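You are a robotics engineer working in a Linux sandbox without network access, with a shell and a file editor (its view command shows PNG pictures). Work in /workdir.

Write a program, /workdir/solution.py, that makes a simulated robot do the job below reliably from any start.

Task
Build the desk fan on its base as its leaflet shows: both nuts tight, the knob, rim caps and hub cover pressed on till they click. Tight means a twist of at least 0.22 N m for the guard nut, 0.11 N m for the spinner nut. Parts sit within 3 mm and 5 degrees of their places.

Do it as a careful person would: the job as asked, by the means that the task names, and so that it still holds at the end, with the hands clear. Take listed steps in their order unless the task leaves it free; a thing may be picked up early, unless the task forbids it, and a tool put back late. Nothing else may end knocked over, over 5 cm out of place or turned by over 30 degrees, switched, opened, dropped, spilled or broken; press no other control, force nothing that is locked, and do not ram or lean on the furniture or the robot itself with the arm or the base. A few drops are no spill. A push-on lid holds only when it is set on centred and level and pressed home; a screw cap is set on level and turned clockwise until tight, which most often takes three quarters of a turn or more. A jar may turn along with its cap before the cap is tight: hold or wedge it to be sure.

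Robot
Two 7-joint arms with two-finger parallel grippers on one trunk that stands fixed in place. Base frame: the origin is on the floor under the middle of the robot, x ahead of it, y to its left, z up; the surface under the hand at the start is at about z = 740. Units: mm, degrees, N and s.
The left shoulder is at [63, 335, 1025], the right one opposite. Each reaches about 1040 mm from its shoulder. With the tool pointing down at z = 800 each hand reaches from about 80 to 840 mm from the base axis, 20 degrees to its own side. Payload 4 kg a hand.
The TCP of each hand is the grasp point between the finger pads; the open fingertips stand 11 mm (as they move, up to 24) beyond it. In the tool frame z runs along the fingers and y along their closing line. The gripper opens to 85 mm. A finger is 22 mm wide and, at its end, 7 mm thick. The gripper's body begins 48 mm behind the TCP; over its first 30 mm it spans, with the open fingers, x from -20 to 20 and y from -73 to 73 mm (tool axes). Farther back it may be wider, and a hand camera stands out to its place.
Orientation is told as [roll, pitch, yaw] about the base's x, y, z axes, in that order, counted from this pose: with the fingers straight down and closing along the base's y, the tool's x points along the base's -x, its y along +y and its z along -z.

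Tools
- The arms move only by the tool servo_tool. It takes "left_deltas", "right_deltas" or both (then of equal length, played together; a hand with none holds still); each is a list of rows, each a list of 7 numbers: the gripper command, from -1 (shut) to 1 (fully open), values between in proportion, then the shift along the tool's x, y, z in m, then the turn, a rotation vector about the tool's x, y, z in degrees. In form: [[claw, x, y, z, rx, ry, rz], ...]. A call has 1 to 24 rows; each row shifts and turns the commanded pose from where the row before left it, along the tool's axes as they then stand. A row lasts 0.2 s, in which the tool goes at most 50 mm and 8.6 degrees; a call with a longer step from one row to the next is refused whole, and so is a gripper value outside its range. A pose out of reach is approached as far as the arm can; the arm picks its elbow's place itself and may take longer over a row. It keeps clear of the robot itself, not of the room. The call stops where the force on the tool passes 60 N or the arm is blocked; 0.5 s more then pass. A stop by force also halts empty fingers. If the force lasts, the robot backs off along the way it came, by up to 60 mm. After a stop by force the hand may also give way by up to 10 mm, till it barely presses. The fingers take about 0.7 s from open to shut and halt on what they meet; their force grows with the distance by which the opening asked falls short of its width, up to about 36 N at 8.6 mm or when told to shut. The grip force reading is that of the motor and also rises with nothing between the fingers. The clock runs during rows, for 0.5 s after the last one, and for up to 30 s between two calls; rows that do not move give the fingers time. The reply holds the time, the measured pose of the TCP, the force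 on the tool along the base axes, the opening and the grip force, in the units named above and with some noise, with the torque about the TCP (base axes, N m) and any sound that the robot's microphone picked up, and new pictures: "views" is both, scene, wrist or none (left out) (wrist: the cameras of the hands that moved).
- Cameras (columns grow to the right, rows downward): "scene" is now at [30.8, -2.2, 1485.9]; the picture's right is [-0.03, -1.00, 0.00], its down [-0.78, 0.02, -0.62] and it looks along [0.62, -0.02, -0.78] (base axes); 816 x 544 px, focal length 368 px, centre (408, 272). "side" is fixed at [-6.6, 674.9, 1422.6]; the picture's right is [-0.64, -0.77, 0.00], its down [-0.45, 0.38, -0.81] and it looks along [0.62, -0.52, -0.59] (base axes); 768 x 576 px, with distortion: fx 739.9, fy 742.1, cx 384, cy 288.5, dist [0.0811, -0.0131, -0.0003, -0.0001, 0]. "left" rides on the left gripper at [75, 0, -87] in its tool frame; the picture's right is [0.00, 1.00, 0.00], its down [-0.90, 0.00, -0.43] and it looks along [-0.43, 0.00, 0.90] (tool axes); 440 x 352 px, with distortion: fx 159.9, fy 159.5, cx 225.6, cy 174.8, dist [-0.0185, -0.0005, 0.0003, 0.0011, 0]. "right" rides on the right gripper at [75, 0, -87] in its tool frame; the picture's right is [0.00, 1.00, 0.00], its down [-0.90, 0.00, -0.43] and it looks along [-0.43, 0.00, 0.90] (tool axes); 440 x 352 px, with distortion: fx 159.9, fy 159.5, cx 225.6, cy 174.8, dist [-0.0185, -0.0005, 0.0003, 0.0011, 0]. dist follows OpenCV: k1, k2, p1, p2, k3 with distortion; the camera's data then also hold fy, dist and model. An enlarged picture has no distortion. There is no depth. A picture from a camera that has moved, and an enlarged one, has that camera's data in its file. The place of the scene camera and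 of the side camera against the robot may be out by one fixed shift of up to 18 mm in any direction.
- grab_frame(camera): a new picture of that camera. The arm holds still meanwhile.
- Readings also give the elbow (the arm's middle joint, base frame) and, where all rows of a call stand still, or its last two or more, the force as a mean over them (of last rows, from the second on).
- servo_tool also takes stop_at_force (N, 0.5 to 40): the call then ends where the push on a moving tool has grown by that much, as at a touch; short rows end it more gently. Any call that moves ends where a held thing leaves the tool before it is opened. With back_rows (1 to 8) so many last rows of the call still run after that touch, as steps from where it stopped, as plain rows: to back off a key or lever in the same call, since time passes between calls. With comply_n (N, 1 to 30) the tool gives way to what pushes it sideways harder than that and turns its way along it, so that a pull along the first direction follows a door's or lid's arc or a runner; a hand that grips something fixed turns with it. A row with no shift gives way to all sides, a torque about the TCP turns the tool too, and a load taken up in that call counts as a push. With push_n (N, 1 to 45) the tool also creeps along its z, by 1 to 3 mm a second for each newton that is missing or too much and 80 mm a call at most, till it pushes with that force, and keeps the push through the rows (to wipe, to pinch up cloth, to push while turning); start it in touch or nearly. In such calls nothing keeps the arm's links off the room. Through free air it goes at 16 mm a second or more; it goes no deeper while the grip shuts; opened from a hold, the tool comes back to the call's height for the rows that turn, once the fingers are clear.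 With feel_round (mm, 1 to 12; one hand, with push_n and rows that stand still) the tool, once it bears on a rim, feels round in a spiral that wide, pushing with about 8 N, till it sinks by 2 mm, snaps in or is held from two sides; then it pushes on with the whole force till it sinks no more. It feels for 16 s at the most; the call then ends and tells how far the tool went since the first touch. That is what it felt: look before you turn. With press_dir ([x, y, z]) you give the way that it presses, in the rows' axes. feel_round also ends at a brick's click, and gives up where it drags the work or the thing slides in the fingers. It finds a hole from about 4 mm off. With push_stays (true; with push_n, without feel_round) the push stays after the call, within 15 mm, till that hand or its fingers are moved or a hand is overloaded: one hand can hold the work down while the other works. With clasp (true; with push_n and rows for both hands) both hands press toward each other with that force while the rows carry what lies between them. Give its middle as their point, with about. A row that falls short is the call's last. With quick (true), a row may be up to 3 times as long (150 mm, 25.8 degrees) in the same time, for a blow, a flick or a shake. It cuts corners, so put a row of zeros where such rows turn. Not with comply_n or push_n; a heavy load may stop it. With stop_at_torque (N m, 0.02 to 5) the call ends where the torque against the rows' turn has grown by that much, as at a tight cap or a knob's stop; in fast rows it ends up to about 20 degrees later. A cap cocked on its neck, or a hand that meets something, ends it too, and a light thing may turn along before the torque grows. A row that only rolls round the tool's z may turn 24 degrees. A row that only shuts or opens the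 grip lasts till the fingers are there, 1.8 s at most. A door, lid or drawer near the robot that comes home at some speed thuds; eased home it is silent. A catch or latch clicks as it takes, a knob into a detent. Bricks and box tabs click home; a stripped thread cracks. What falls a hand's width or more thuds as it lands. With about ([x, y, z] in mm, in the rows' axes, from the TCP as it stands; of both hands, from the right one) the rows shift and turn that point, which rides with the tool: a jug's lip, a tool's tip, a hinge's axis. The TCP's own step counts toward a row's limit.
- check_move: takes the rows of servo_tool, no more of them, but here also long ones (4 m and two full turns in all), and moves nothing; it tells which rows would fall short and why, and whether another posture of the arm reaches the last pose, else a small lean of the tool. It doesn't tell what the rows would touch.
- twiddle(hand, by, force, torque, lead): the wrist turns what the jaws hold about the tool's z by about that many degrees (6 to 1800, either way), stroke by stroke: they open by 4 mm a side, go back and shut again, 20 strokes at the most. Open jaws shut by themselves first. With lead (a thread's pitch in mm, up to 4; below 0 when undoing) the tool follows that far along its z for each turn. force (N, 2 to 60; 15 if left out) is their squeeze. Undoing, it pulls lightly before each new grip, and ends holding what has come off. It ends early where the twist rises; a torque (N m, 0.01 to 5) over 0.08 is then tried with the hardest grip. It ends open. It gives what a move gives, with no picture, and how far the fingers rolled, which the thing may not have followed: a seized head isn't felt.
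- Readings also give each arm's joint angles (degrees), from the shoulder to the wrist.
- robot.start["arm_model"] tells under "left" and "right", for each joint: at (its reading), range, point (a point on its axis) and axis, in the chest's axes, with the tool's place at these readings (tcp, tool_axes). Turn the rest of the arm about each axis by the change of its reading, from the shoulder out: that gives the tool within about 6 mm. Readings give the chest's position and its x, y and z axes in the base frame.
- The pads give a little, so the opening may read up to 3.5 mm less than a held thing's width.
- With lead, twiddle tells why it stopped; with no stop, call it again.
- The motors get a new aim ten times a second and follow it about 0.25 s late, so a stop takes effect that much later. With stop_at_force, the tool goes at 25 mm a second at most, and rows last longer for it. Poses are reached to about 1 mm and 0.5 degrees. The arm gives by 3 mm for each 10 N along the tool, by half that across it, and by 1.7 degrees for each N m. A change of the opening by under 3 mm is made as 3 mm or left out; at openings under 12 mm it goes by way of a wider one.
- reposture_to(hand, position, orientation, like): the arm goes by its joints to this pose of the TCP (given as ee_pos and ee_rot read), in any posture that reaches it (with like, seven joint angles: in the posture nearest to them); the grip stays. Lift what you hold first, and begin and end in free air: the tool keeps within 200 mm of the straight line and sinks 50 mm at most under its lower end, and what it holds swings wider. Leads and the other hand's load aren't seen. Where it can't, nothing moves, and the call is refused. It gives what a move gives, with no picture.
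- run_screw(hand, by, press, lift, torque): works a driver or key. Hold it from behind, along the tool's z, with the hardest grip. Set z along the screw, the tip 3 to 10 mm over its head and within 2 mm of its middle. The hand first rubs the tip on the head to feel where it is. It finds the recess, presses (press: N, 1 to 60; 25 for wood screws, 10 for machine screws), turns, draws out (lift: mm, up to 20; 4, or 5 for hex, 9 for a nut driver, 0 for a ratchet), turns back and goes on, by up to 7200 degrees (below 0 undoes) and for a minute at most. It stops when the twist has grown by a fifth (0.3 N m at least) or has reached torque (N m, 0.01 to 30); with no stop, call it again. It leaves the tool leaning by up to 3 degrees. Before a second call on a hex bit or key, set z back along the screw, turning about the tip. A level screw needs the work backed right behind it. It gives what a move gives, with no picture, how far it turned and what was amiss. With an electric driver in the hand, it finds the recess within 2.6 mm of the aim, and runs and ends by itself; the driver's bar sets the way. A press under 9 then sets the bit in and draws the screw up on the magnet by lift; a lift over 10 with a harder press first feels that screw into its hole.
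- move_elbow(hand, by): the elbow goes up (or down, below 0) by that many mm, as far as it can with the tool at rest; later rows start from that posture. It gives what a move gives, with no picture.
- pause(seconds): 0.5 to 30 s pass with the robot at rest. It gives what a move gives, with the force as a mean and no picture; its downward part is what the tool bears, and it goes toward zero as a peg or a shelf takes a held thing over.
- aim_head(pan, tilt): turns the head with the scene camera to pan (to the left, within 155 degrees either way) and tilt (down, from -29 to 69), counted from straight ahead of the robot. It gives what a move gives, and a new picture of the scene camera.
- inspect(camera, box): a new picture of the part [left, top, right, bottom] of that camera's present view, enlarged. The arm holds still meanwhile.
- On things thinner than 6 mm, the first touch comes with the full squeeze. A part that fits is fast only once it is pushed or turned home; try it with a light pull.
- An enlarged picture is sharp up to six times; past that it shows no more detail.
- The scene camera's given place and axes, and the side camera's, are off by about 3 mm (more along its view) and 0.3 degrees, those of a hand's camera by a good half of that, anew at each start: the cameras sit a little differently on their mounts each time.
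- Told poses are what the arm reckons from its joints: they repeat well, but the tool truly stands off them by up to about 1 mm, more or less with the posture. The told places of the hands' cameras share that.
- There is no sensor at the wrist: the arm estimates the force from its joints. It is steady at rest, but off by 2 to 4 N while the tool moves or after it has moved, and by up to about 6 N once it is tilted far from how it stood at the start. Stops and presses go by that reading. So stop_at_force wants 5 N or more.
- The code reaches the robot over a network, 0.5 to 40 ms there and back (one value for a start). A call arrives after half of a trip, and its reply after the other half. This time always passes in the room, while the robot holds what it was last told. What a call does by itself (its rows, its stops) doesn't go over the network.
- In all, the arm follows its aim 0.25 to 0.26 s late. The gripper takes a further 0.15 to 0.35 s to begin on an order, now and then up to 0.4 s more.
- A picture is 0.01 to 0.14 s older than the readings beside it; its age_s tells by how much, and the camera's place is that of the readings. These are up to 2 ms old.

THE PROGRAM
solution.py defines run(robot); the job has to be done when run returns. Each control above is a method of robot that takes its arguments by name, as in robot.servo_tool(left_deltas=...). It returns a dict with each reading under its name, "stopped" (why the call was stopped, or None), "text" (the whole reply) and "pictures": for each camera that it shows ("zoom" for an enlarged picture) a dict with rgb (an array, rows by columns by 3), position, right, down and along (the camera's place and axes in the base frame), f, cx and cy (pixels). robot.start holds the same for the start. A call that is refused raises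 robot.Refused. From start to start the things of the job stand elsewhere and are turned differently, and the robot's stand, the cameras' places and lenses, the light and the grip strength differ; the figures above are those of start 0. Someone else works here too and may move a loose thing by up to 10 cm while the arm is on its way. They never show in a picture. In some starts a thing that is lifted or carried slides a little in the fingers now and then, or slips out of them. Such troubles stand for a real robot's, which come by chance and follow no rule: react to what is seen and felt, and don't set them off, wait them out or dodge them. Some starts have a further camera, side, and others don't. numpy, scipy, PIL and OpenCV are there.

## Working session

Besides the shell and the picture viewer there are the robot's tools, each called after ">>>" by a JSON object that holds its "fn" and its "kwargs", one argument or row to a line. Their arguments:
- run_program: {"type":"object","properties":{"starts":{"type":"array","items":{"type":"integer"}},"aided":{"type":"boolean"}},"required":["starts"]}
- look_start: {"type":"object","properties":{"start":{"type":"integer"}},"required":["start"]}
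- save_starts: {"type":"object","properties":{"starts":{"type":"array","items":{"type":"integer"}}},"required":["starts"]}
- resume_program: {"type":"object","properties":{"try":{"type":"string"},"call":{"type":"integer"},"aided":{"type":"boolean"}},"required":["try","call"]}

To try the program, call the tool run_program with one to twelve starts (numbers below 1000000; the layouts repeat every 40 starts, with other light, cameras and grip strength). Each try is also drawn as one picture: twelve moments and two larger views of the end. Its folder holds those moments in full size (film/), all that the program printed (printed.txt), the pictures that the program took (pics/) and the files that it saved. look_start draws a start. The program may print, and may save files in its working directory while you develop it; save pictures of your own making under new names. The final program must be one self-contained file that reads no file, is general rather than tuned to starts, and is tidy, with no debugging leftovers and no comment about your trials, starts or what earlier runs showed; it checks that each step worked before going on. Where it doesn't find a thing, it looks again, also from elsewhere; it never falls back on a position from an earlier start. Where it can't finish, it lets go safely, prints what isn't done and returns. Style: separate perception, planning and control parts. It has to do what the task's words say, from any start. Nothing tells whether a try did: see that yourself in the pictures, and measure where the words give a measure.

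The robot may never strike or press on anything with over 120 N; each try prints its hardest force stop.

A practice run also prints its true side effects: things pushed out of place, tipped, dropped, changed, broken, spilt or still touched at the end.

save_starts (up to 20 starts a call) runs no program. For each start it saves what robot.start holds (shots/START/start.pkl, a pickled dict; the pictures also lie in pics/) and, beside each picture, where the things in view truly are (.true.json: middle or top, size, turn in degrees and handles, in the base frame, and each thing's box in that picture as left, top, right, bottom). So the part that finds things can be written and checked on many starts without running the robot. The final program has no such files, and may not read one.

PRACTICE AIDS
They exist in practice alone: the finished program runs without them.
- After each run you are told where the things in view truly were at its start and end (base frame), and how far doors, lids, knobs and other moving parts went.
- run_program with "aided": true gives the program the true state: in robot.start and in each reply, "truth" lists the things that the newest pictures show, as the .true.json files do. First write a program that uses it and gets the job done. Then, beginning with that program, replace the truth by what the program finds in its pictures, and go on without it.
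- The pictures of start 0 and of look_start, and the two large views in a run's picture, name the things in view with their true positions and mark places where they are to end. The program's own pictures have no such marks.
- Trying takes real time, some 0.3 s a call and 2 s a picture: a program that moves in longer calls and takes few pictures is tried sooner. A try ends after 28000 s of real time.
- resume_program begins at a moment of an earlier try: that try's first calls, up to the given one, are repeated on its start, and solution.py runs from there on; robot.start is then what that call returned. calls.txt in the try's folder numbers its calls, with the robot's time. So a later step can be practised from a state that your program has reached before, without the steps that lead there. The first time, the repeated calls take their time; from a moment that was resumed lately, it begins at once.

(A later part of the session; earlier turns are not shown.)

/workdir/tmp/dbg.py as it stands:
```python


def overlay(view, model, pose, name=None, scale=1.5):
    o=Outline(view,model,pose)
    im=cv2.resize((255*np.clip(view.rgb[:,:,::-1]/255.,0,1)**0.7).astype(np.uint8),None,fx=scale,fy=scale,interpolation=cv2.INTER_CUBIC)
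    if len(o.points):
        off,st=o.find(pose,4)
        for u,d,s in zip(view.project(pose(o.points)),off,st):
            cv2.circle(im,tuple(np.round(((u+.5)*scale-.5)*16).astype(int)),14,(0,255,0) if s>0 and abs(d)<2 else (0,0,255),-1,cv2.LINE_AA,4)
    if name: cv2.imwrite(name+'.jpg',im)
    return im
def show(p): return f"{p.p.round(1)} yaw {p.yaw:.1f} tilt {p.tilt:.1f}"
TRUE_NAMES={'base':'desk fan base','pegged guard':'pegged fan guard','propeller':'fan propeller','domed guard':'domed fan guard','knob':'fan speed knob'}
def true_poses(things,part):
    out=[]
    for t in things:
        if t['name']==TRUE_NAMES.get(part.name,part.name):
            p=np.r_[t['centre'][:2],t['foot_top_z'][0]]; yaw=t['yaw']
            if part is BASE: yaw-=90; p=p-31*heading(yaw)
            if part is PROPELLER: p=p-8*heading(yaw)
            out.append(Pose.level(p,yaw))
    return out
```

```bash
cd /workdir && cat mk.sh && ls src bak tmp | head -120 && wc -l src/*.py && diff -rq src bak/src_061
```

```text
#!/bin/bash
# mk.sh [extra files]: concatenates the sources into solution.py; with extra files also the debug helpers
cd /workdir; if [ -n "$1" ]; then cat src/[a-z]_*.py tmp/dbg.py "$@" > solution.py; else cat src/[a-z]_*.py > solution.py; fi
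python3 -m py_compile solution.py
bak:
solution_050.py
src_01
src_025
src_030
src_031
src_035
src_043
src_044
src_046
src_053
src_055
src_058
src_060
src_061

src:
a_head.py
b_solids.py
c_parts.py
d_fit.py
e_survey.py
f_measure.py
g_plan.py
h_control.py
z_job.py

tmp:
a1.py
a2.py
a3.py
a4.py
b1.py
b2.py
b3.py
b4.py
b5.py
b6.py
b7.py
base_lib.py
dbg.py
dshow.py
e1.py
e10.py
e11.py
e12.py
e13.py
e14.py
e15.py
e16.py
e17.py
e2.py
e20.py
e21.py
e22.py
e26.py
e3.py
e30.py
e31.py
e32.py
e33.py
e36.py
e37.py
e38.py
e4.py
e41.py
e42.py
e44.py
e45.py
e46.py
e47.py
e48.py
e49.py
e5.py
e50.py
e51.py
e52.py
e53.py
e54.py
e55.py
e56.py
e6.py
e7.py
e8.py
e9.py
ed.py
flip.py
floor.png
g1.py
g2.py
g3.py
g4.py
g5.py
geo.py
h1.py
h10.py
h11.py
h2.py
h3.py
h4.py
h5.py
h6.py
h7.py
h8.py
h9.py
inject.py
inject2.py
lay.py
ld.py
m.png
m2.png
mont.py
nuts.py
o1.txt
o2.txt
o_cap.png
o_gn.png
o_hub.png
o_knob.png
o_prop.png
    92 src/a_head.py
   139 src/b_solids.py
   157 src/c_parts.py
   205 src/d_fit.py
   235 src/e_survey.py
   197 src/f_measure.py
   415 src/g_plan.py
   316 src/h_control.py
   570 src/z_job.py
  2326 total
```

```bash
cd /workdir && cat src/a_head.py src/b_solids.py src/c_parts.py
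```

```text
"""Builds the desk fan on its base, in the order of its leaflet.

Layout: geometry helpers, the shapes of the parts, perception, planning,
control, and the job itself. Lengths are in mm, angles in degrees, forces in N.
"""
import itertools

import cv2
import numpy as np
from scipy import ndimage
from scipy.spatial.transform import Rotation


# ============================================================================
# Geometry
# ============================================================================

UP = np.array([0.0, 0.0, 1.0])
FINGERS_DOWN = np.diag([-1.0, 1.0, -1.0])


def unit(v):
    v = np.asarray(v, float)
    return v / np.maximum(np.linalg.norm(v, axis=-1, keepdims=True), 1e-9)


def turn(rotvec):
    return Rotation.from_rotvec(np.asarray(rotvec, float), degrees=True).as_matrix()


def rotvec_of(matrix):
    return Rotation.from_matrix(matrix).as_rotvec(degrees=True)


def wrap(angle, period=360.0):
    return (angle + period / 2) % period - period / 2


def heading(angle):
    return np.array([np.cos(np.radians(angle)), np.sin(np.radians(angle)), 0.0])


def bearing(v):
    return float(np.degrees(np.arctan2(v[1], v[0])))


class Pose:
    """A rigid placement: rotation R, then shift p."""

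    def __init__(self, p=(0, 0, 0), R=None):
        self.p = np.array(p, float)
        self.R = np.eye(3) if R is None else np.array(R, float)

    @staticmethod
    def level(p, yaw=0.0):
        return Pose(p, turn(UP * yaw))

    def __matmul__(self, other):
        return Pose(self.p + self.R @ other.p, self.R @ other.R)

    def __call__(self, points):
        return np.asarray(points, float) @ self.R.T + self.p

    def inverse(self):
        return Pose(-self.R.T @ self.p, self.R.T)

    def shifted(self, shift):
        return Pose(self.p + shift, self.R)

    def nudged(self, step):
        """Shifted by step[:3] and turned about its own origin by step[3:]."""
        return Pose(self.p + step[:3], turn(step[3:]) @ self.R)

    @property
    def yaw(self):
        return bearing(self.R[:, 0])

    @property
    def tilt(self):
        return float(np.degrees(np.arccos(np.clip(self.R[2, 2], -1, 1))))


def tool_pose(point, yaw, lean=0.0):
    """Fingers down, turned by yaw, then leant about their closing line."""
    return Pose(point, turn(UP * yaw) @ turn([0, lean, 0]) @ FINGERS_DOWN)


def yaw_and_tilt(tool):
    """Splits the tool's attitude into a yaw and a following turn about a level axis."""
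    axis = np.cross(-UP, tool.R[:, 2])
    tilt = unit(axis) * np.degrees(np.arctan2(np.linalg.norm(axis), -tool.R[2, 2]))
    return bearing((turn(-tilt) @ tool.R @ FINGERS_DOWN)[:, 0]), tilt


# ============================================================================
# Shapes. A part is a list of solids in its own frame, z up from its foot.
# A solid gives its outline (points, tangents, outward hints, edge rounding)
# and the distance at which rays enter it.
# ============================================================================

NOTHING, WHITE, NAVY, AZURE, ORANGE, STEEL, HAND = range(7)


def _slab(start, rays, low, high):
    """The stretch of each ray in which one coordinate lies between two bounds."""
    rays = np.where(np.abs(rays) < 1e-9, 1e-9, rays)
    a, b = (low - start) / rays, (high - start) / rays
    return np.minimum(a, b), np.maximum(a, b)


def _within_radius(start, rays, radius):
    """The stretch of each ray that lies within a radius of the z axis."""
    a = np.maximum((rays[:, :2] ** 2).sum(1), 1e-12)
    b = rays[:, :2] @ start[:2]
    square = b * b - a * (start[:2] @ start[:2] - radius ** 2)
    root = np.sqrt(np.maximum(square, 0))
    return (np.where(square > 0, (-b - root) / a, np.inf),
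            np.where(square > 0, (-b + root) / a, -np.inf))


def _ring(radius, spacing):
    count = int(max(12, 2 * np.pi * radius / spacing))
    angles = np.arange(count) * 2 * np.pi / count
    outward = np.stack([np.cos(angles), np.sin(angles), 0 * angles], 1)
    return outward, np.cross(UP, outward)


def _line(a, b, outward, rounding, spacing):
    count = int(max(2, np.linalg.norm(b - a) / spacing))
    points = a + np.outer((np.arange(count) + 0.5) / count, b - a)
    return points, np.tile(unit(b - a), (count, 1)), np.tile(outward, (count, 1)), rounding


class Tube:
    """An upright cylinder, with a bore if it has one. rounding: one value, or top and foot."""

    def __init__(self, tone, radius, z0, z1, bore=0.0, at=(0, 0), rounding=0.0, sharp=True):
        self.tone, self.radius, self.z0, self.z1 = tone, radius, z0, z1
        self.bore, self.sharp = bore, sharp
        self.top, self.foot = np.broadcast_to(rounding, 2)
        self.at = np.array([at[0], at[1], 0.0])

    def outline(self, eye, spacing):
        low, high = self.z0 + self.foot, self.z1 - self.top
        for z, side, b in ((high, 1, self.top), (low, -1, self.foot)):
            out, along = _ring(self.radius, spacing)
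            yield self.at + out * (self.radius - b) + UP * z, along, out + side * UP, b
        if self.bore:
            for z, side in ((self.z1, 1), (self.z0, -1)):
                out, along = _ring(self.bore, spacing)
                yield self.at + out * self.bore + UP * z, along, side * UP - out, 0.0
        to_eye = eye - self.at
        reach = np.hypot(*to_eye[:2])
        if reach > self.radius:
            for side in (1, -1):
                out = heading(bearing(to_eye) + side * np.degrees(np.arccos(self.radius / reach)))
                foot = self.at + out * self.radius
                yield _line(foot + UP * low, foot + UP * high, out, 0.0, spacing)

    def hit(self, eye, rays):
        start = eye - self.at
        z_in, z_out = _slab(start[2], rays[:, 2], self.z0, self.z1)
        r_in, r_out = _within_radius(start, rays, self.radius)
        near, far = np.maximum(z_in, r_in), np.minimum(z_out, r_out)
        if self.bore:
            b_in, b_out = _within_radius(start, rays, self.bore)
            near = np.where((b_in < near) & (near < b_out), b_out, near)
        return np.where((near < far) & (far > 0), near, np.inf)


class Block:
    """An upright box, turned by yaw."""

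    def __init__(self, tone, half, z0, z1, at=(0, 0), yaw=0.0, rounding=0.0, sharp=True):
        self.tone, self.rounding, self.sharp = tone, rounding, sharp
        self.half = np.array([half[0], half[1], (z1 - z0) / 2])
        self.pose = Pose.level([at[0], at[1], (z0 + z1) / 2], yaw)

    def outline(self, eye, spacing):
        half = self.half - self.rounding
        for axis in (0, 1):
            along = np.eye(3)[axis] * half[axis]
            for side in (1, -1):
                for level in (1, -1):
                    out = np.eye(3)[1 - axis] * side + UP * level
                    yield _line(self.pose(out * half - along), self.pose(out * half + along),
                                self.pose.R @ out, self.rounding, spacing)

    def hit(self, eye, rays):
        near, far = _slab(self.pose.inverse()(eye), rays @ self.pose.R, -self.half, self.half)
        near, far = near.max(1), far.min(1)
        return np.where((near < far) & (far > 0), near, np.inf)


class Wire:
    """A level ring of round wire."""

    def __init__(self, tone, radius, z, gauge):
        self.tone, self.radius, self.z, self.gauge, self.sharp = tone, radius, z, gauge, True
        self.hit = Tube(tone, radius + gauge, z - gauge / 2, z + gauge / 2, radius - gauge).hit

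    def outline(self, eye, spacing):
        out, along = _ring(self.radius, spacing)
        for side in (1, -1):
            yield out * self.radius + UP * self.z, along, out * side, self.gauge


class Turned:
    """A solid that is put into another attitude."""

    def __init__(self, solid, pose):
        self.solid, self.pose, self.tone, self.sharp = solid, pose, solid.tone, solid.sharp

    def outline(self, eye, spacing):
        for points, along, out, rounding in self.solid.outline(self.pose.inverse()(eye), spacing):
            yield self.pose(points), along @ self.pose.R.T, out @ self.pose.R.T, rounding

    def hit(self, eye, rays):
        return self.solid.hit(self.pose.inverse()(eye), rays @ self.pose.R)


def first_hit(eye, rays, things):
    """Distance to, and tone of, the nearest solid along each ray. things: (solids, pose) pairs."""
    depth, tone = np.full(len(rays), np.inf), np.full(len(rays), NOTHING)
    for solids, pose in things:
        start, local = pose.inverse()(eye), rays @ pose.R
        for solid in solids:
            distance = solid.hit(start, local)
            nearer = distance < depth
            depth[nearer], tone[nearer] = distance[nearer], solid.tone
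    return depth, tone


class Part:
    """What is known of a part.

    solids: its shape. veil: the space that its fine wires fill. marks: rings by which it is
    spotted from afar (tone, height, inner and outer radius, the share of that tone that rules
    the part out, the share that suits it). period: it looks the same after this turn, 0 if round.
    width: the opening that holds it. tips: the height of the fingertips over its foot.
    spare: how much higher they still get a hold. holds: where on it the fingers can close;
    on its axis if None.

    A dropped part may be inverted. A plug, which has a socket in its foot, may also be lying.
    These stances are parts of their own, whose upright is the part.
    """

    def __init__(self, name, solids, marks, radius, height, width, tips=2.5, period=0.0,
                 veil=(), holds=None):
        self.name, self.solids, self.marks = name, solids, marks
        self.cover = list(solids) + list(veil)
        self.radius, self.height, self.period = radius, height, period
        self.width, self.tips, self.holds = width, tips, holds
        self.spare = min(8.0, height - 4 - tips)
        self.tone, self.upright = marks[0][0], self
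        self.socket = self.lying = self.inverted = None
        self.flip = Pose(UP * height, turn([180, 0, 0]))

    def add_inverted(self, **grip):
        """Gives the part its upside-down stance, which is held in the given way."""
        solids, cover = ([Turned(solid, self.flip) for solid in group]
                         for group in (self.solids, self.cover))
        marks = [(tone, self.height - z, *ring) for tone, z, *ring in self.marks]
        self.inverted = Part(self.name, solids, marks, self.radius, self.height, **grip)
        self.inverted.cover, self.inverted.upright = cover, self

    @property
    def is_big(self):
        return self.radius > 30

    @property
    def fallen(self):
        return self.upright is not self

    def bounds(self, pose, margin=6.0):
        """Points round the part, to frame a picture."""
        return pose([heading(angle) * (self.radius + margin) + UP * z
                     for angle in range(0, 360, 30) for z in (0, self.height)])


def _round_part(name, tone, radius, height, width, bore=0.0, rounding=(1.2, 0.3)):
    outside = (radius + 3, radius + 7, 0.8, 0.35)
    marks = [(tone, height, max(bore + 2, radius - 7), radius - 1.5, 0.45, 0.9),
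             (tone, height, *outside), (tone, 0, *outside),
             (tone, height, 0, bore - 5, 0.9, 0.3) if bore else (tone, 2, 0, radius - 3, 0.45, 0.9)]
    solids = [Tube(tone, radius, 0, height, bore, rounding=rounding)]
    return Part(name, solids, marks, radius, height, width)


def _plug(name, tone, radius, height, width, socket):
    """A plug with its fallen stances.

    Lying, it has its socket toward +x and is held with the fingertips under its axis.
    If it is as long as it is wide, it can then be held by its ends too.
    """
    plug = _round_part(name, tone, radius, height, width)
    on_side = Turned(plug.solids[0], Pose((height / 2, 0, radius), turn([0, -90, 0])))
    ways = (0, 180, 90, -90) if abs(height - width) < 1 else (0, 180)
    plug.lying = Part(name, [on_side], plug.marks, np.hypot(radius, height / 2), 2 * radius, width,
                      tips=max(radius - 7, 2.5), period=180,
                      holds=[Pose(R=turn(UP * way)) for way in ways])
    plug.lying.spare = radius - 1.5 - plug.lying.tips
    plug.socket, plug.lying.upright = socket, plug
    plug.add_inverted(width=width)
    return plug


def _veil(radius, z):
    return Tube(NOTHING, radius, z, z + 0.5, sharp=False)


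PEG_CIRCLE = 90.0
PEG_ANGLES = (45, 135, 225, 315)
SPINDLE = np.array([105.4, 0.0, 0.0])
PLATE_CORNERS = [(x, y) for x in (-35.3, 97.7) for y in (-31.5, 31.5)]

BASE = Part(
    "base",
    [Block(WHITE, (96.5, 31.5), 0, 28.2, at=(31.2, 0), rounding=1.5),
     Block(WHITE, (66.5, 61.5), 0, 28.2, at=(31.2, 0), rounding=1.5),
     *[Tube(WHITE, 30, 0, 28.2, at=corner, rounding=1.5) for corner in PLATE_CORNERS],
     Tube(STEEL, 3, 28, 38.5, at=SPINDLE, rounding=2),
     Tube(WHITE, 32.6, 45, 100.3, rounding=2),
     Block(WHITE, (15, 5), 28, 86, at=(0, 43), sharp=False),
     Block(WHITE, (15, 5), 28, 86, at=(0, -43), sharp=False),
     Block(NAVY, (9, 52), 62, 80, sharp=False),
     Block(NAVY, (18.1, 18.1), 100, 101.8, rounding=0.3),
     Tube(NAVY, 13.75, 101.8, 117.6, rounding=1.5),
     Tube(STEEL, 6, 117.6, 121),
     Tube(STEEL, 3, 121, 156.5, rounding=1)],
    [(NAVY, 104, 0, 15, 0.3, 0.9), (WHITE, 100, 26, 31, 0.2, 0.9), (WHITE, 28, 48, 58, 0.2, 0.8)],
    radius=135, height=157, width=27.0, tips=105, period=360)

REAR_GUARD = Part(
    "pegged guard",
    [Tube(NAVY, 81.1, 18, 36, bore=77.9), Wire(NAVY, 47, 2.3, 1), Wire(NAVY, 64, 2.3, 1),
     *[Block(NAVY, (5.75, 30), 0, 4, at=heading(a) * 24.25, yaw=a) for a in (0, 90, 180, 270)],
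     *[Block(NAVY, (9, 7.8), 30, 36, at=heading(a) * 89, yaw=a, rounding=0.5) for a in PEG_ANGLES],
     *[Tube(NAVY, 2.9, 36, 51.3, at=heading(a) * PEG_CIRCLE, rounding=2) for a in PEG_ANGLES]],
    [(NAVY, 27, 77, 82, 0.4, 1), (NAVY, 3, 26, 29, 0.3, 1), (NAVY, 36, 104, 112, 0.9, 0.3)],
    radius=98, height=52, width=4.7, tips=21, period=90, veil=[_veil(78, 0)],
    holds=[Pose.level(heading(a) * 79.4, a + side)
           for a in range(0, 360, 90) for side in (90, -90)])

DOME = Part(
    "domed guard",
    [Tube(WHITE, 81, 0, 16, bore=77.7), Wire(WHITE, 40, 33, 1), Wire(WHITE, 62, 33, 1),
     Tube(WHITE, 21, 32, 34), Tube(WHITE, 14.2, 34, 47, rounding=0.5),
     *[Tube(WHITE, 9.4, 0, 6, 3.5, heading(a) * PEG_CIRCLE, 0.5) for a in PEG_ANGLES]],
    [(WHITE, 14, 77, 81, 0.3, 0.9), (WHITE, 47, 0, 12, 0.4, 1), (WHITE, 8, 106, 114, 0.7, 0.2)],
    radius=100, height=47, width=30.1, tips=36, period=90, veil=[_veil(78, 15), _veil(64, 31)])
DOME.add_inverted(width=4.7, tips=34, period=90, holds=REAR_GUARD.holds)

PROPELLER = Part(
    "propeller",
    [Tube(AZURE, 18.9, 0, 26, rounding=0.5), Tube(AZURE, 70, 1, 13, sharp=False),
     Tube(NAVY, 3.25, 25.9, 26.1)],
    [(AZURE, 26, 6, 17, 0.3, 1), (AZURE, 8, 40, 62, 0.15, 0.6), (AZURE, 8, 76, 100, 0.4, 0)],
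    radius=70, height=26, width=38.1, tips=15.5)
PROPELLER.cover[1] = Tube(NOTHING, 70, 1, 13)    # between its blades, anything may show
PROPELLER.add_inverted(width=38.1, tips=21, period=120,
                       holds=[Pose.level((0, 0, 0), yaw) for yaw in range(30, 360, 60)])
BLADE = np.array([(x, y, 0.21 * y) for x, y in ((23, -13.6), (37, -26.6), (61.7, -29), (70, -10),
                                                (70, 10), (61.7, 29), (37, 26.6), (23, 13.6))])
BLADE_HEIGHTS = {PROPELLER: 8.2, PROPELLER.inverted: 17.8}

GUARD_NUT = _round_part("guard nut", WHITE, 23.3, 12.6, 45.6, bore=14.4, rounding=(0.5, 0))
KNOB = _plug("knob", NAVY, 13.88, 16, 27.6, socket=3.3)
SPINNER = _plug("spinner nut", ORANGE, 12.96, 15, 25.7, socket=3.3)
RIM_CAP = _plug("rim cap", ORANGE, 7.42, 15, 14.9, socket=3.3)
HUB_COVER = _plug("hub cover", NAVY, 20.97, 17, 41.2, socket=14.5)


def fingertip(opening):
    """How far the fingertips stand beyond the TCP."""
    return float(np.sqrt(57.0 ** 2 - ((opening - 11) / 2) ** 2) - 32.3)


def hand_solids(opening):
    """The gripper in the tool frame as its camera sees it, a little oversize."""
    tip, half = fingertip(opening), opening / 2
    solids = [Block(HAND, (22, 45), -90, -44, sharp=False)]
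    for side in (1, -1):
        solids += [
            Block(HAND, (12, 6), tip - 38, tip + 0.7, at=(0, side * (half + 5.3)), sharp=False),
            Block(HAND, (15, 12), tip - 45, tip - 14, at=(0, side * (half + 15)), sharp=False),
            Block(HAND, (21, 35), -80, tip - 40, at=(0, side * (half + 33)), sharp=False)]
    return solids
```

```bash
cd /workdir && cat src/d_fit.py src/e_survey.py
```

```text
# ============================================================================
# Perception, fine: fitting a part's outline to the edges in pictures
# ============================================================================

BLUENESS = np.array([0, 0, 1, 1, -1, 0, 0])      # sign of blue minus red, by tone


def camera_pose(picture):
    u, _, vt = np.linalg.svd(np.stack([picture[k] for k in ("right", "down", "along")], 1))
    return Pose(picture["position"], u @ vt)


class View:
    """An undistorted picture, its camera, and the robot's own parts that stand in it."""

    def __init__(self, picture, mount, gains, screens=()):
        self.picture, self.screens = picture, list(screens)
        self.told = camera_pose(picture)
        self.pose = self.told @ mount
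        self.f = picture["f"]
        self.centre = np.array([picture["cx"], picture["cy"]]) - 0.5
        self.rgb = cv2.GaussianBlur(picture["rgb"].astype(np.float32), (0, 0), 0.8)
        self.rgb *= np.float32(gains)
        self.size = np.array(self.rgb.shape[1::-1])
        self.cues = np.dstack([self.rgb.mean(2), self.rgb[..., 2] - self.rgb[..., 0]])

    def project(self, points):
        local = (points - self.pose.p) @ self.pose.R
        return local[..., :2] / np.maximum(local[..., 2:], 1.0) * self.f + self.centre

    def rays(self, pixels):
        flat = (pixels - self.centre) / self.f
        return unit(np.c_[flat, np.ones(len(flat))] @ self.pose.R.T)

    def shows(self, pixels, margin=0):
        return ((pixels >= margin) & (pixels < self.size - 1 - margin)).all(-1)

    def mm_per_pixel(self, point):
        return max((point - self.pose.p) @ self.pose.R[:, 2], 30.0) / self.f

    def sample(self, image, pixels):
        pixels = pixels.astype(np.float32)
        return cv2.remap(image, pixels[..., 0], pixels[..., 1], cv2.INTER_LINEAR,
                         borderMode=cv2.BORDER_REPLICATE)


class Model:
    """Parts that move as one, as (part, place in the model). Other parts may hide some of it:
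    those near it, and those that may be on it and would move with it."""

    def __init__(self, members, near=(), maybe=()):
        self.members, self.near, self.maybe = list(members), list(near), list(maybe)

    @staticmethod
    def of(part, near=()):
        return Model([(part, Pose())], near)


def _visible_edges(view, solids, pose, screens, spacing):
    """Outline points that stand out in a view, their normals in it, and the sign of each step."""
    scale = view.mm_per_pixel(pose.p)
    eye = pose.inverse()(view.pose.p)
    points, outward = [], []
    for solid in solids:
        if solid.sharp:
            for p, along, out, rounding in solid.outline(eye, scale * spacing):
                across = unit(np.cross(along, p - eye))
                across *= np.where((across * out).sum(1) < 0, -1, 1)[:, None]
                points.append(p + rounding * across)
                outward.append(across)
    points, outward = np.concatenate(points), np.concatenate(outward)
    pixels = view.project(pose(points))
    inside = view.shows(pixels, 3)
    points, outward, pixels = points[inside], outward[inside], pixels[inside]
    normals = unit(view.project(pose(points + 0.1 * outward)) - pixels)

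    sides = np.r_[pixels - 1.5 * normals, pixels + max(1.5, 0.7 / scale) * normals]
    depths, tones = first_hit(view.pose.p, view.rays(sides), [(solids, pose)] + screens)
    inner_depth, outer_depth = depths.reshape(2, -1) - np.linalg.norm(points - eye, axis=1)
    inner, outer = tones.reshape(2, -1)
    seen = (np.abs(inner_depth) < 8) & (outer_depth > -2) & (inner != HAND) & (outer != HAND)
    stands_out = (outer_depth > 4) & ((inner != NAVY) | (outer != NAVY))
    keep = seen & ((inner != outer) | stands_out)
    return points[keep], normals[keep], np.sign(BLUENESS[outer] - BLUENESS[inner])[keep]


class Outline:
    """The edge points of a model that a view should show."""

    def __init__(self, view, model, pose, spacing=4.0):
        placed = [(part, pose @ local) for part, local in model.members + model.maybe] + model.near
        pieces = []
        for index, (part, local) in enumerate(model.members):
            screens = [(other.cover, at) for k, (other, at) in enumerate(placed) if k != index]
            points, normals, sign = _visible_edges(
                view, part.solids, pose @ local, screens + view.screens, spacing)
            pieces.append((local(points), normals, sign))
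        self.view = view
        self.points, self.normals, self.sign = map(np.concatenate, zip(*pieces))

    def steps(self, spots, width):
        """The steps in brightness and in blueness across each edge at these pixels."""
        across = width * self.normals[:, None]
        outer = self.view.sample(self.view.cues, spots + across)
        inner = self.view.sample(self.view.cues, spots - across)
        sign = self.sign[:, None]
        change = outer - inner
        step = np.where(sign != 0, sign * change[..., 1], 0.8 * np.abs(change[..., 0]))
        return step, (outer[..., 0] + inner[..., 0]) / 2 + 20

    def find(self, pose, reach):
        """Offsets to the nearest strong edges along the normals, and their strengths."""
        offsets = np.arange(-reach, reach + 0.01, 0.5)
        pixels = self.view.project(pose(self.points))
        step, level = self.steps(pixels[:, None] + offsets[:, None] * self.normals[:, None], 1.2)
        contrast = step / level.mean(1, keepdims=True)
        best = (contrast * (1 - 0.4 * (offsets / reach) ** 2)).argmax(1)
        best = np.clip(best, 1, len(offsets) - 2)
        a, b, c = (contrast[np.arange(len(best)), best + k] for k in (-1, 0, 1))
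        found = (b > 0.045) & (b >= a - 0.02) & (b >= c - 0.02)
        fraction = np.clip(0.5 * (a - c) / np.minimum(a - 2 * b + c, -1e-6), -1, 1)
        return offsets[best] + 0.5 * fraction, np.where(found, np.minimum(b / 0.2, 1), 0)

    def slopes(self, pose):
        """How each edge moves along its normal, in pixels, as its point moves in the room."""
        view = self.view
        local = (pose(self.points) - view.pose.p) @ view.pose.R
        flat = local[:, :2] / local[:, 2:]
        slope = np.c_[self.normals, -(self.normals * flat).sum(1)] * view.f / local[:, 2:]
        return slope @ view.pose.R.T

    def evidence(self, pose, reach):
        """Offsets and weights of the edges; a view counts as about 30 free points."""
        offsets, strength = self.find(pose, reach)
        weights = strength / (1 + (offsets / (0.4 * reach)) ** 2) ** 2
        return offsets, weights * min(1.0, 30 / max(weights.sum(), 1e-6)) / 0.5 ** 2


def slide_to_fit(view, model, pose, reach, turns=(0.0,)):
    """The best of many level shifts of up to reach, and of the given turns, of a pose."""
    scale = view.mm_per_pixel(pose.p)
    pitch = max(min(2.5 * scale, 2.0), reach / 12)
    steps = pitch * np.arange(-12, 13)
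    shifts = np.array([(x, y, 0) for x in steps for y in steps if np.hypot(x, y) <= reach + pitch])
    best_score, best = -1.0, pose
    for angle in turns:
        turned = Pose(pose.p, pose.R @ turn(UP * angle))
        outline = Outline(view, model, turned, spacing=8)
        if len(outline.points) >= 8:
            spots = view.project(turned(outline.points)[:, None] + shifts)
            step, level = outline.steps(spots, max(2.0, 0.7 * pitch / scale))
            scores = np.clip(step / level / 0.4, -0.5, 1).mean(0)
            if scores.max() > best_score:
                best_score, best = scores.max(), turned.shifted(shifts[scores.argmax()])
    return best


def fit_pose(views, model, pose, spread, slack=2.0):
    """Refines a pose; also gives the share of the outline that is found within slack pixels.

    spread: how far the pose may be off in x, y, z and about these axes.
    """
    start, stiffness = pose, 1 / np.square(spread)
    for index, reach in enumerate(slack * np.array([3.5, 2.5, 2, 1.5, 1.25, 1.25])):
        if index % 2 == 0:
            outlines = [Outline(view, model, pose) for view in views]
            outlines = [outline for outline in outlines if len(outline.points) >= 8]
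        if not outlines:
            return start, 0.0
        moved = np.r_[pose.p - start.p, rotvec_of(pose.R @ start.R.T)]
        matrix, vector = np.diag(stiffness), -stiffness * moved
        for outline in outlines:
            offsets, weights = outline.evidence(pose, reach)
            slope = outline.slopes(pose)
            rows = np.c_[slope, np.radians(np.cross(outline.points @ pose.R.T, slope))]
            matrix += rows.T @ (rows * weights[:, None])
            vector += rows.T @ (weights * offsets)
        pose = pose.nudged(np.linalg.solve(matrix, vector))
    offsets, strength = np.concatenate([o.find(pose, 2 * slack) for o in outlines], axis=1)
    return pose, float(((np.abs(offsets) < slack) & (strength > 0)).mean())


def fit_mount(views, model, pose, reaches=(9, 7, 5, 4, 3, 2.5, 2.5)):
    """How a hand's camera truly sits, from views of one upright thing from several sides."""
    stiffness = 1 / np.square([50, 50, 0.1, 0.02, 0.02, 10, 1.5, 1.5, 2.0, 0.15, 0.15, 0.15])
    start, mount = pose, np.zeros(6)
    for reach in reaches:
        moved = np.r_[pose.p - start.p, rotvec_of(pose.R @ start.R.T), mount]
        matrix, vector = np.diag(stiffness), -stiffness * moved
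        for view in views:
            view.pose = view.told @ Pose().nudged(mount)
            outline = Outline(view, model, pose)
            if not len(outline.points):
                continue
            offsets, weights = outline.evidence(pose, reach)
            slope, points = outline.slopes(pose), pose(outline.points)
            rows = np.c_[slope, np.radians(np.cross(points - pose.p, slope)), -slope @ view.told.R,
                         -np.radians(np.cross(points - view.pose.p, slope)) @ view.told.R]
            matrix += 0.1 * rows.T @ (rows * weights[:, None])
            vector += 0.1 * rows.T @ (weights * offsets)
        step = np.linalg.solve(matrix, vector)
        pose, mount = pose.nudged(step[:6]), mount + step[6:]
    return Pose().nudged(mount), pose


# ============================================================================
# Perception, coarse: a plan of the table, and spotting parts on it by their tones
# ============================================================================

FLOOR_Z, TABLE_Z, TRAY_Z, RIM_Z, CLUTTER_Z = 0.0, 740.0, 744.0, 751.0, 1010.0
TABLE_TINT = np.array([1.02, 1.0, 0.905])
CELL = 2.0
PLAN = np.dstack(np.meshgrid(np.arange(160, 1060, CELL), np.arange(-700, 700, CELL), indexing="ij"))


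def plan_points(z):
    return np.dstack([PLAN, np.broadcast_to(z, PLAN.shape[:2])])


def plan_cells(points):
    cells = np.round((np.asarray(points)[..., :2] - PLAN[0, 0]) / CELL).astype(int)
    cells = np.clip(cells, 0, np.array(PLAN.shape[:2]) - 1)
    return cells[..., 0], cells[..., 1]


def grown(mask, by):
    """A mask of the plan, wider by so many mm all round; narrower if below 0."""
    if by < 0:
        return ~grown(~mask, -by)
    return cv2.distanceTransform(np.uint8(~mask), cv2.DIST_L2, 5) * CELL <= by


def spanned(mask):
    """A mask of the plan with all that lies between its cells."""
    filled = np.uint8(mask)
    if mask.any():
        cv2.fillConvexPoly(filled, cv2.convexHull(cv2.findNonZero(filled)), 1)
    return filled > 0


def ramp(values, zero, one):
    return np.clip((values - zero) / (one - zero), 0, 1)


def colour_gains(view, points):
    """Gains that take a camera's colour cast out, from points that are mostly bare table."""
    pixels = view.project(points)
    pixels = np.round(pixels[view.shows(pixels)]).astype(int)
    if len(pixels) < 100:
        return np.ones(3)
    colours = view.picture["rgb"][pixels[:, 1], pixels[:, 0]].astype(float)
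    order = np.argsort(colours.sum(1))
    table = np.median(colours[order[len(order) // 2:len(order) * 4 // 5]], axis=0) + 1
    return TABLE_TINT * table.mean() / table


def colours_at(view, points):
    """Log brightness, blueness and greenness at a grid of points, and which of them show."""
    pixels = view.project(points)
    red, green, blue = np.moveaxis(np.log(view.sample(view.rgb, pixels) + 6), 2, 0)
    return (red + green + blue) / 3, blue - red, green - (red + blue) / 2, view.shows(pixels)


def level_cut(view, z):
    """The picture laid out on the level z."""
    return colours_at(view, plan_points(z))


def hue(tone, blue, green):
    """How well colours suit a tone, whatever their brightness."""
    if tone == ORANGE:
        return ramp(blue, -0.35, -0.65)
    if tone == WHITE:
        return ramp(np.abs(blue), 0.4, 0.25)
    greenness = ramp(green, 0.04, -0.03) if tone == NAVY else ramp(green, -0.01, 0.05)
    return ramp(blue, 0.15, 0.4) * greenness


def bare_top(light, blue, shown):
    """The largest even, table-coloured stretch."""
    smooth = cv2.GaussianBlur(light, (0, 0), 0.8)
    even = cv2.morphologyEx(smooth, cv2.MORPH_GRADIENT, np.ones((3, 3), np.uint8)) < 0.07
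    tinted = np.abs(cv2.GaussianBlur(blue, (0, 0), 2) + 0.12) < 0.09
    labels, count = ndimage.label(grown(even & tinted & shown, -4))
    if not count:
        return shown
    return grown(labels == np.bincount(labels[labels > 0]).argmax(), 6)


def daylight(light, bare):
    """The brightness that the bare table has, or would have, in each cell."""
    weight = np.float32(bare) + 1e-4
    small = [cv2.GaussianBlur(cv2.resize(m, None, fx=0.1, fy=0.1, interpolation=cv2.INTER_AREA),
                              (0, 0), 4) for m in (light * weight, weight)]
    return cv2.resize(small[0] / small[1], light.shape[::-1])


def _oblong(light, centre, size, angle):
    """The cells of a dark oblong, with its rough sides drawn in onto clear edges."""
    best_score, best = -np.inf, None
    rulers = [np.arange(-side / 2 - 10, side / 2 + 10) for side in size]
    for yaw in angle + np.arange(-4, 4.1, 0.5):
        axes = np.array([heading(yaw)[:2], heading(yaw + 90)[:2]])
        spots = (centre + np.dstack(np.meshgrid(*rulers, indexing="ij")) @ axes - PLAN[0, 0]) / CELL
        patch = cv2.remap(light, np.float32(spots[..., 1]), np.float32(spots[..., 0]),
                          cv2.INTER_LINEAR, borderMode=cv2.BORDER_REPLICATE)
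        score, low, high = 0.0, [], []
        for ruler, lines in zip(rulers, (patch, patch.T)):
            rise = np.clip(lines[4:] - lines[:-4], -0.3, 0.3)[:, 30:-30].mean(1)
            rise *= 1 - 0.02 * np.clip(np.abs(ruler[2:-2]) - ruler[-40], 0, None)
            low.append(ruler[2:52][rise[:50].argmin()])
            high.append(ruler[-52:-2][rise[-50:].argmax()])
            score += rise[-50:].max() - rise[:50].min()
        if score > best_score:
            best_score, best = score, (axes, low, high)
    axes, low, high = best
    local = (PLAN - centre) @ axes.T
    return ((local >= low) & (local <= high)).all(2)


class Table:
    """A plan of the table from an overview: bare top, trays, and the area where parts may lie.

    Between that area and the robot there is free air; on its other sides anything may stand.
    """

    def __init__(self, view):
        light, blue, _, shown = level_cut(view, TABLE_Z)
        self.bare = bare_top(light, blue, shown)
        self.floor = np.full(light.shape, TABLE_Z)
        trays = self._trays(view, daylight(light, self.bare))
        self.floor[grown(trays, 1)] = RIM_Z
        self.floor[grown(trays, -5)] = TRAY_Z
        self.trays = trays
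        closed = grown(grown(np.pad(self.bare | spanned(trays), 50), 90), -88)[50:-50, 50:-50]
        self.area = ndimage.binary_fill_holes(closed)
        self.floor[~self.area] = CLUTTER_Z
        in_front = (np.cumsum(self.area, axis=0) == 0) & self.area.any(0)
        self.floor[in_front & (np.abs(PLAN[..., 1]) < 480)] = FLOOR_Z

    @staticmethod
    def _trays(view, daylight_level):
        """Dark grey oblongs, taken where both their foot and their rim are dark in the picture."""
        (foot, blue, _, shown), rim = level_cut(view, TABLE_Z), level_cut(view, RIM_Z)[0]
        light = np.maximum(foot, rim) - daylight_level
        dark = shown & (light < -0.25) & (blue > -0.06) & (blue < 0.3)
        labels, count = ndimage.label(grown(grown(dark, -8), 8))
        trays = np.zeros(dark.shape, bool)
        for label in range(1, count + 1):
            spots = np.float32(PLAN[labels == label])
            if len(spots) * CELL ** 2 > 15000:
                centre, size, angle = cv2.minAreaRect(spots)
                if 200 < min(size) and max(size) < 450:
                    trays |= _oblong(light, np.array(centre), size, angle)
        return trays

    def covers(self, other):
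        """Whether this plan misses nothing of another, so that it can take its place."""
        return (self.trays.sum() > 0.93 * other.trays.sum()
                and self.area.sum() > 0.93 * other.area.sum())

    def height(self, points):
        return self.floor[plan_cells(points)]

    def ground(self, point):
        """The height at which a thing stands here."""
        return TRAY_Z if self.trays[plan_cells(point)] else TABLE_Z

    def on_edge(self, part, point):
        """Whether a part here may lie across a tray's rim."""
        under = self.trays[plan_cells(point + [heading(a) * (part.radius - 8) * 0.9
                                               for a in range(0, 360, 20)])]
        return bool(under.any() and not under.all())


class Spotter:
    """Spots parts in one view of the table, by rings of their tones.

    With a relief (the heights of known things, by cell) it spots them on top of those things.
    With slack, a ring may be that far out of its place, as on a part that leans.
    """

    def __init__(self, view, table, relief=None, slack=0.0):
        self.view, self.table, self.cuts = view, table, {}
        self.leeway = np.ones((int(2 * slack / CELL) + 1,) * 2, np.uint8)
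        self.relief = np.zeros(PLAN.shape[:2]) if relief is None else relief
        light, blue, _, shown = level_cut(view, TABLE_Z)
        self.daylight = daylight(light, bare_top(light, blue, shown & table.area))

    def tone(self, tone, z):
        """How surely the picture shows this tone at the height z over each cell."""
        if z not in self.cuts:
            self.cuts[z] = level_cut(self.view, np.maximum(self.relief, TRAY_Z) + z)
        light, blue, green, shown = self.cuts[z]
        light, suits = light - self.daylight, shown * hue(tone, blue, green)
        if tone == WHITE:
            return suits * ramp(light, -0.05, 0.15) \
                * np.maximum(ramp(blue, -0.11, -0.07), ramp(light, 0.12, 0.25))
        return suits * ramp(light, -0.75, -0.5) if tone == AZURE else suits

    def scores(self, part):
        score = np.float32(self.table.area & (PLAN[..., 0] < 900))
        for tone, z, inner, outer, worst, best in part.marks:
            steps = CELL * np.arange(-(outer // CELL), outer // CELL + 1)
            distance = np.hypot(*np.meshgrid(steps, steps))
            ring = np.float32((distance >= inner) & (distance <= outer))
            at_best = cv2.dilate if best > worst else cv2.erode
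            shown = at_best(np.float32(self.tone(tone, z)), self.leeway)
            share = cv2.filter2D(shown, -1, ring / ring.sum())
            score = score * ramp(share, worst, best) * (1 + 0.1 * np.sign(best - worst) * share)
        return score

    def _is_new(self, part, point, known):
        """Whether no known thing hides a part at a point, or is what shows there in its tone."""
        eye, top = self.view.pose.p, point + UP * part.marks[0][1]
        sights = unit(np.r_[[top], top + _ring(1, 1)[0] * min(0.6 * part.radius, 12)] - eye)
        depths, _ = first_hit(eye, sights, [(p.cover, at) for p, at in known] + self.view.screens)
        _, tones = first_hit(eye, sights, [(p.solids, at) for p, at in known])
        clear_for = np.linalg.norm(top - eye) if point[2] > RIM_Z else np.inf
        mistaken = tones[0] == part.tone or (tones == part.tone).mean() > 0.3
        return depths[0] >= clear_for and not mistaken

    def spot(self, part, known, count, ruled_out=()):
        """Up to count places where the part seems to stand, best first, beside the known things."""
        score, found = self.scores(part), []
        if part is DOME:
            score = np.maximum(score, 0.9 * self.scores(part.inverted))
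        for point in ruled_out:
            score[np.linalg.norm(PLAN - point[:2], axis=2) < 14] = 0
        for _ in range(count + 12):
            cell = np.unravel_index(score.argmax(), score.shape)
            if score[cell] < 0.3 or len(found) == count:
                break
            point = np.r_[PLAN[cell], max(self.table.ground(PLAN[cell]), self.relief[cell])]
            if self._is_new(part, point, known):
                found.append(Pose(point))
            score[np.linalg.norm(PLAN - PLAN[cell], axis=2) < min(1.8 * part.radius, 60)] = 0
        return found
```

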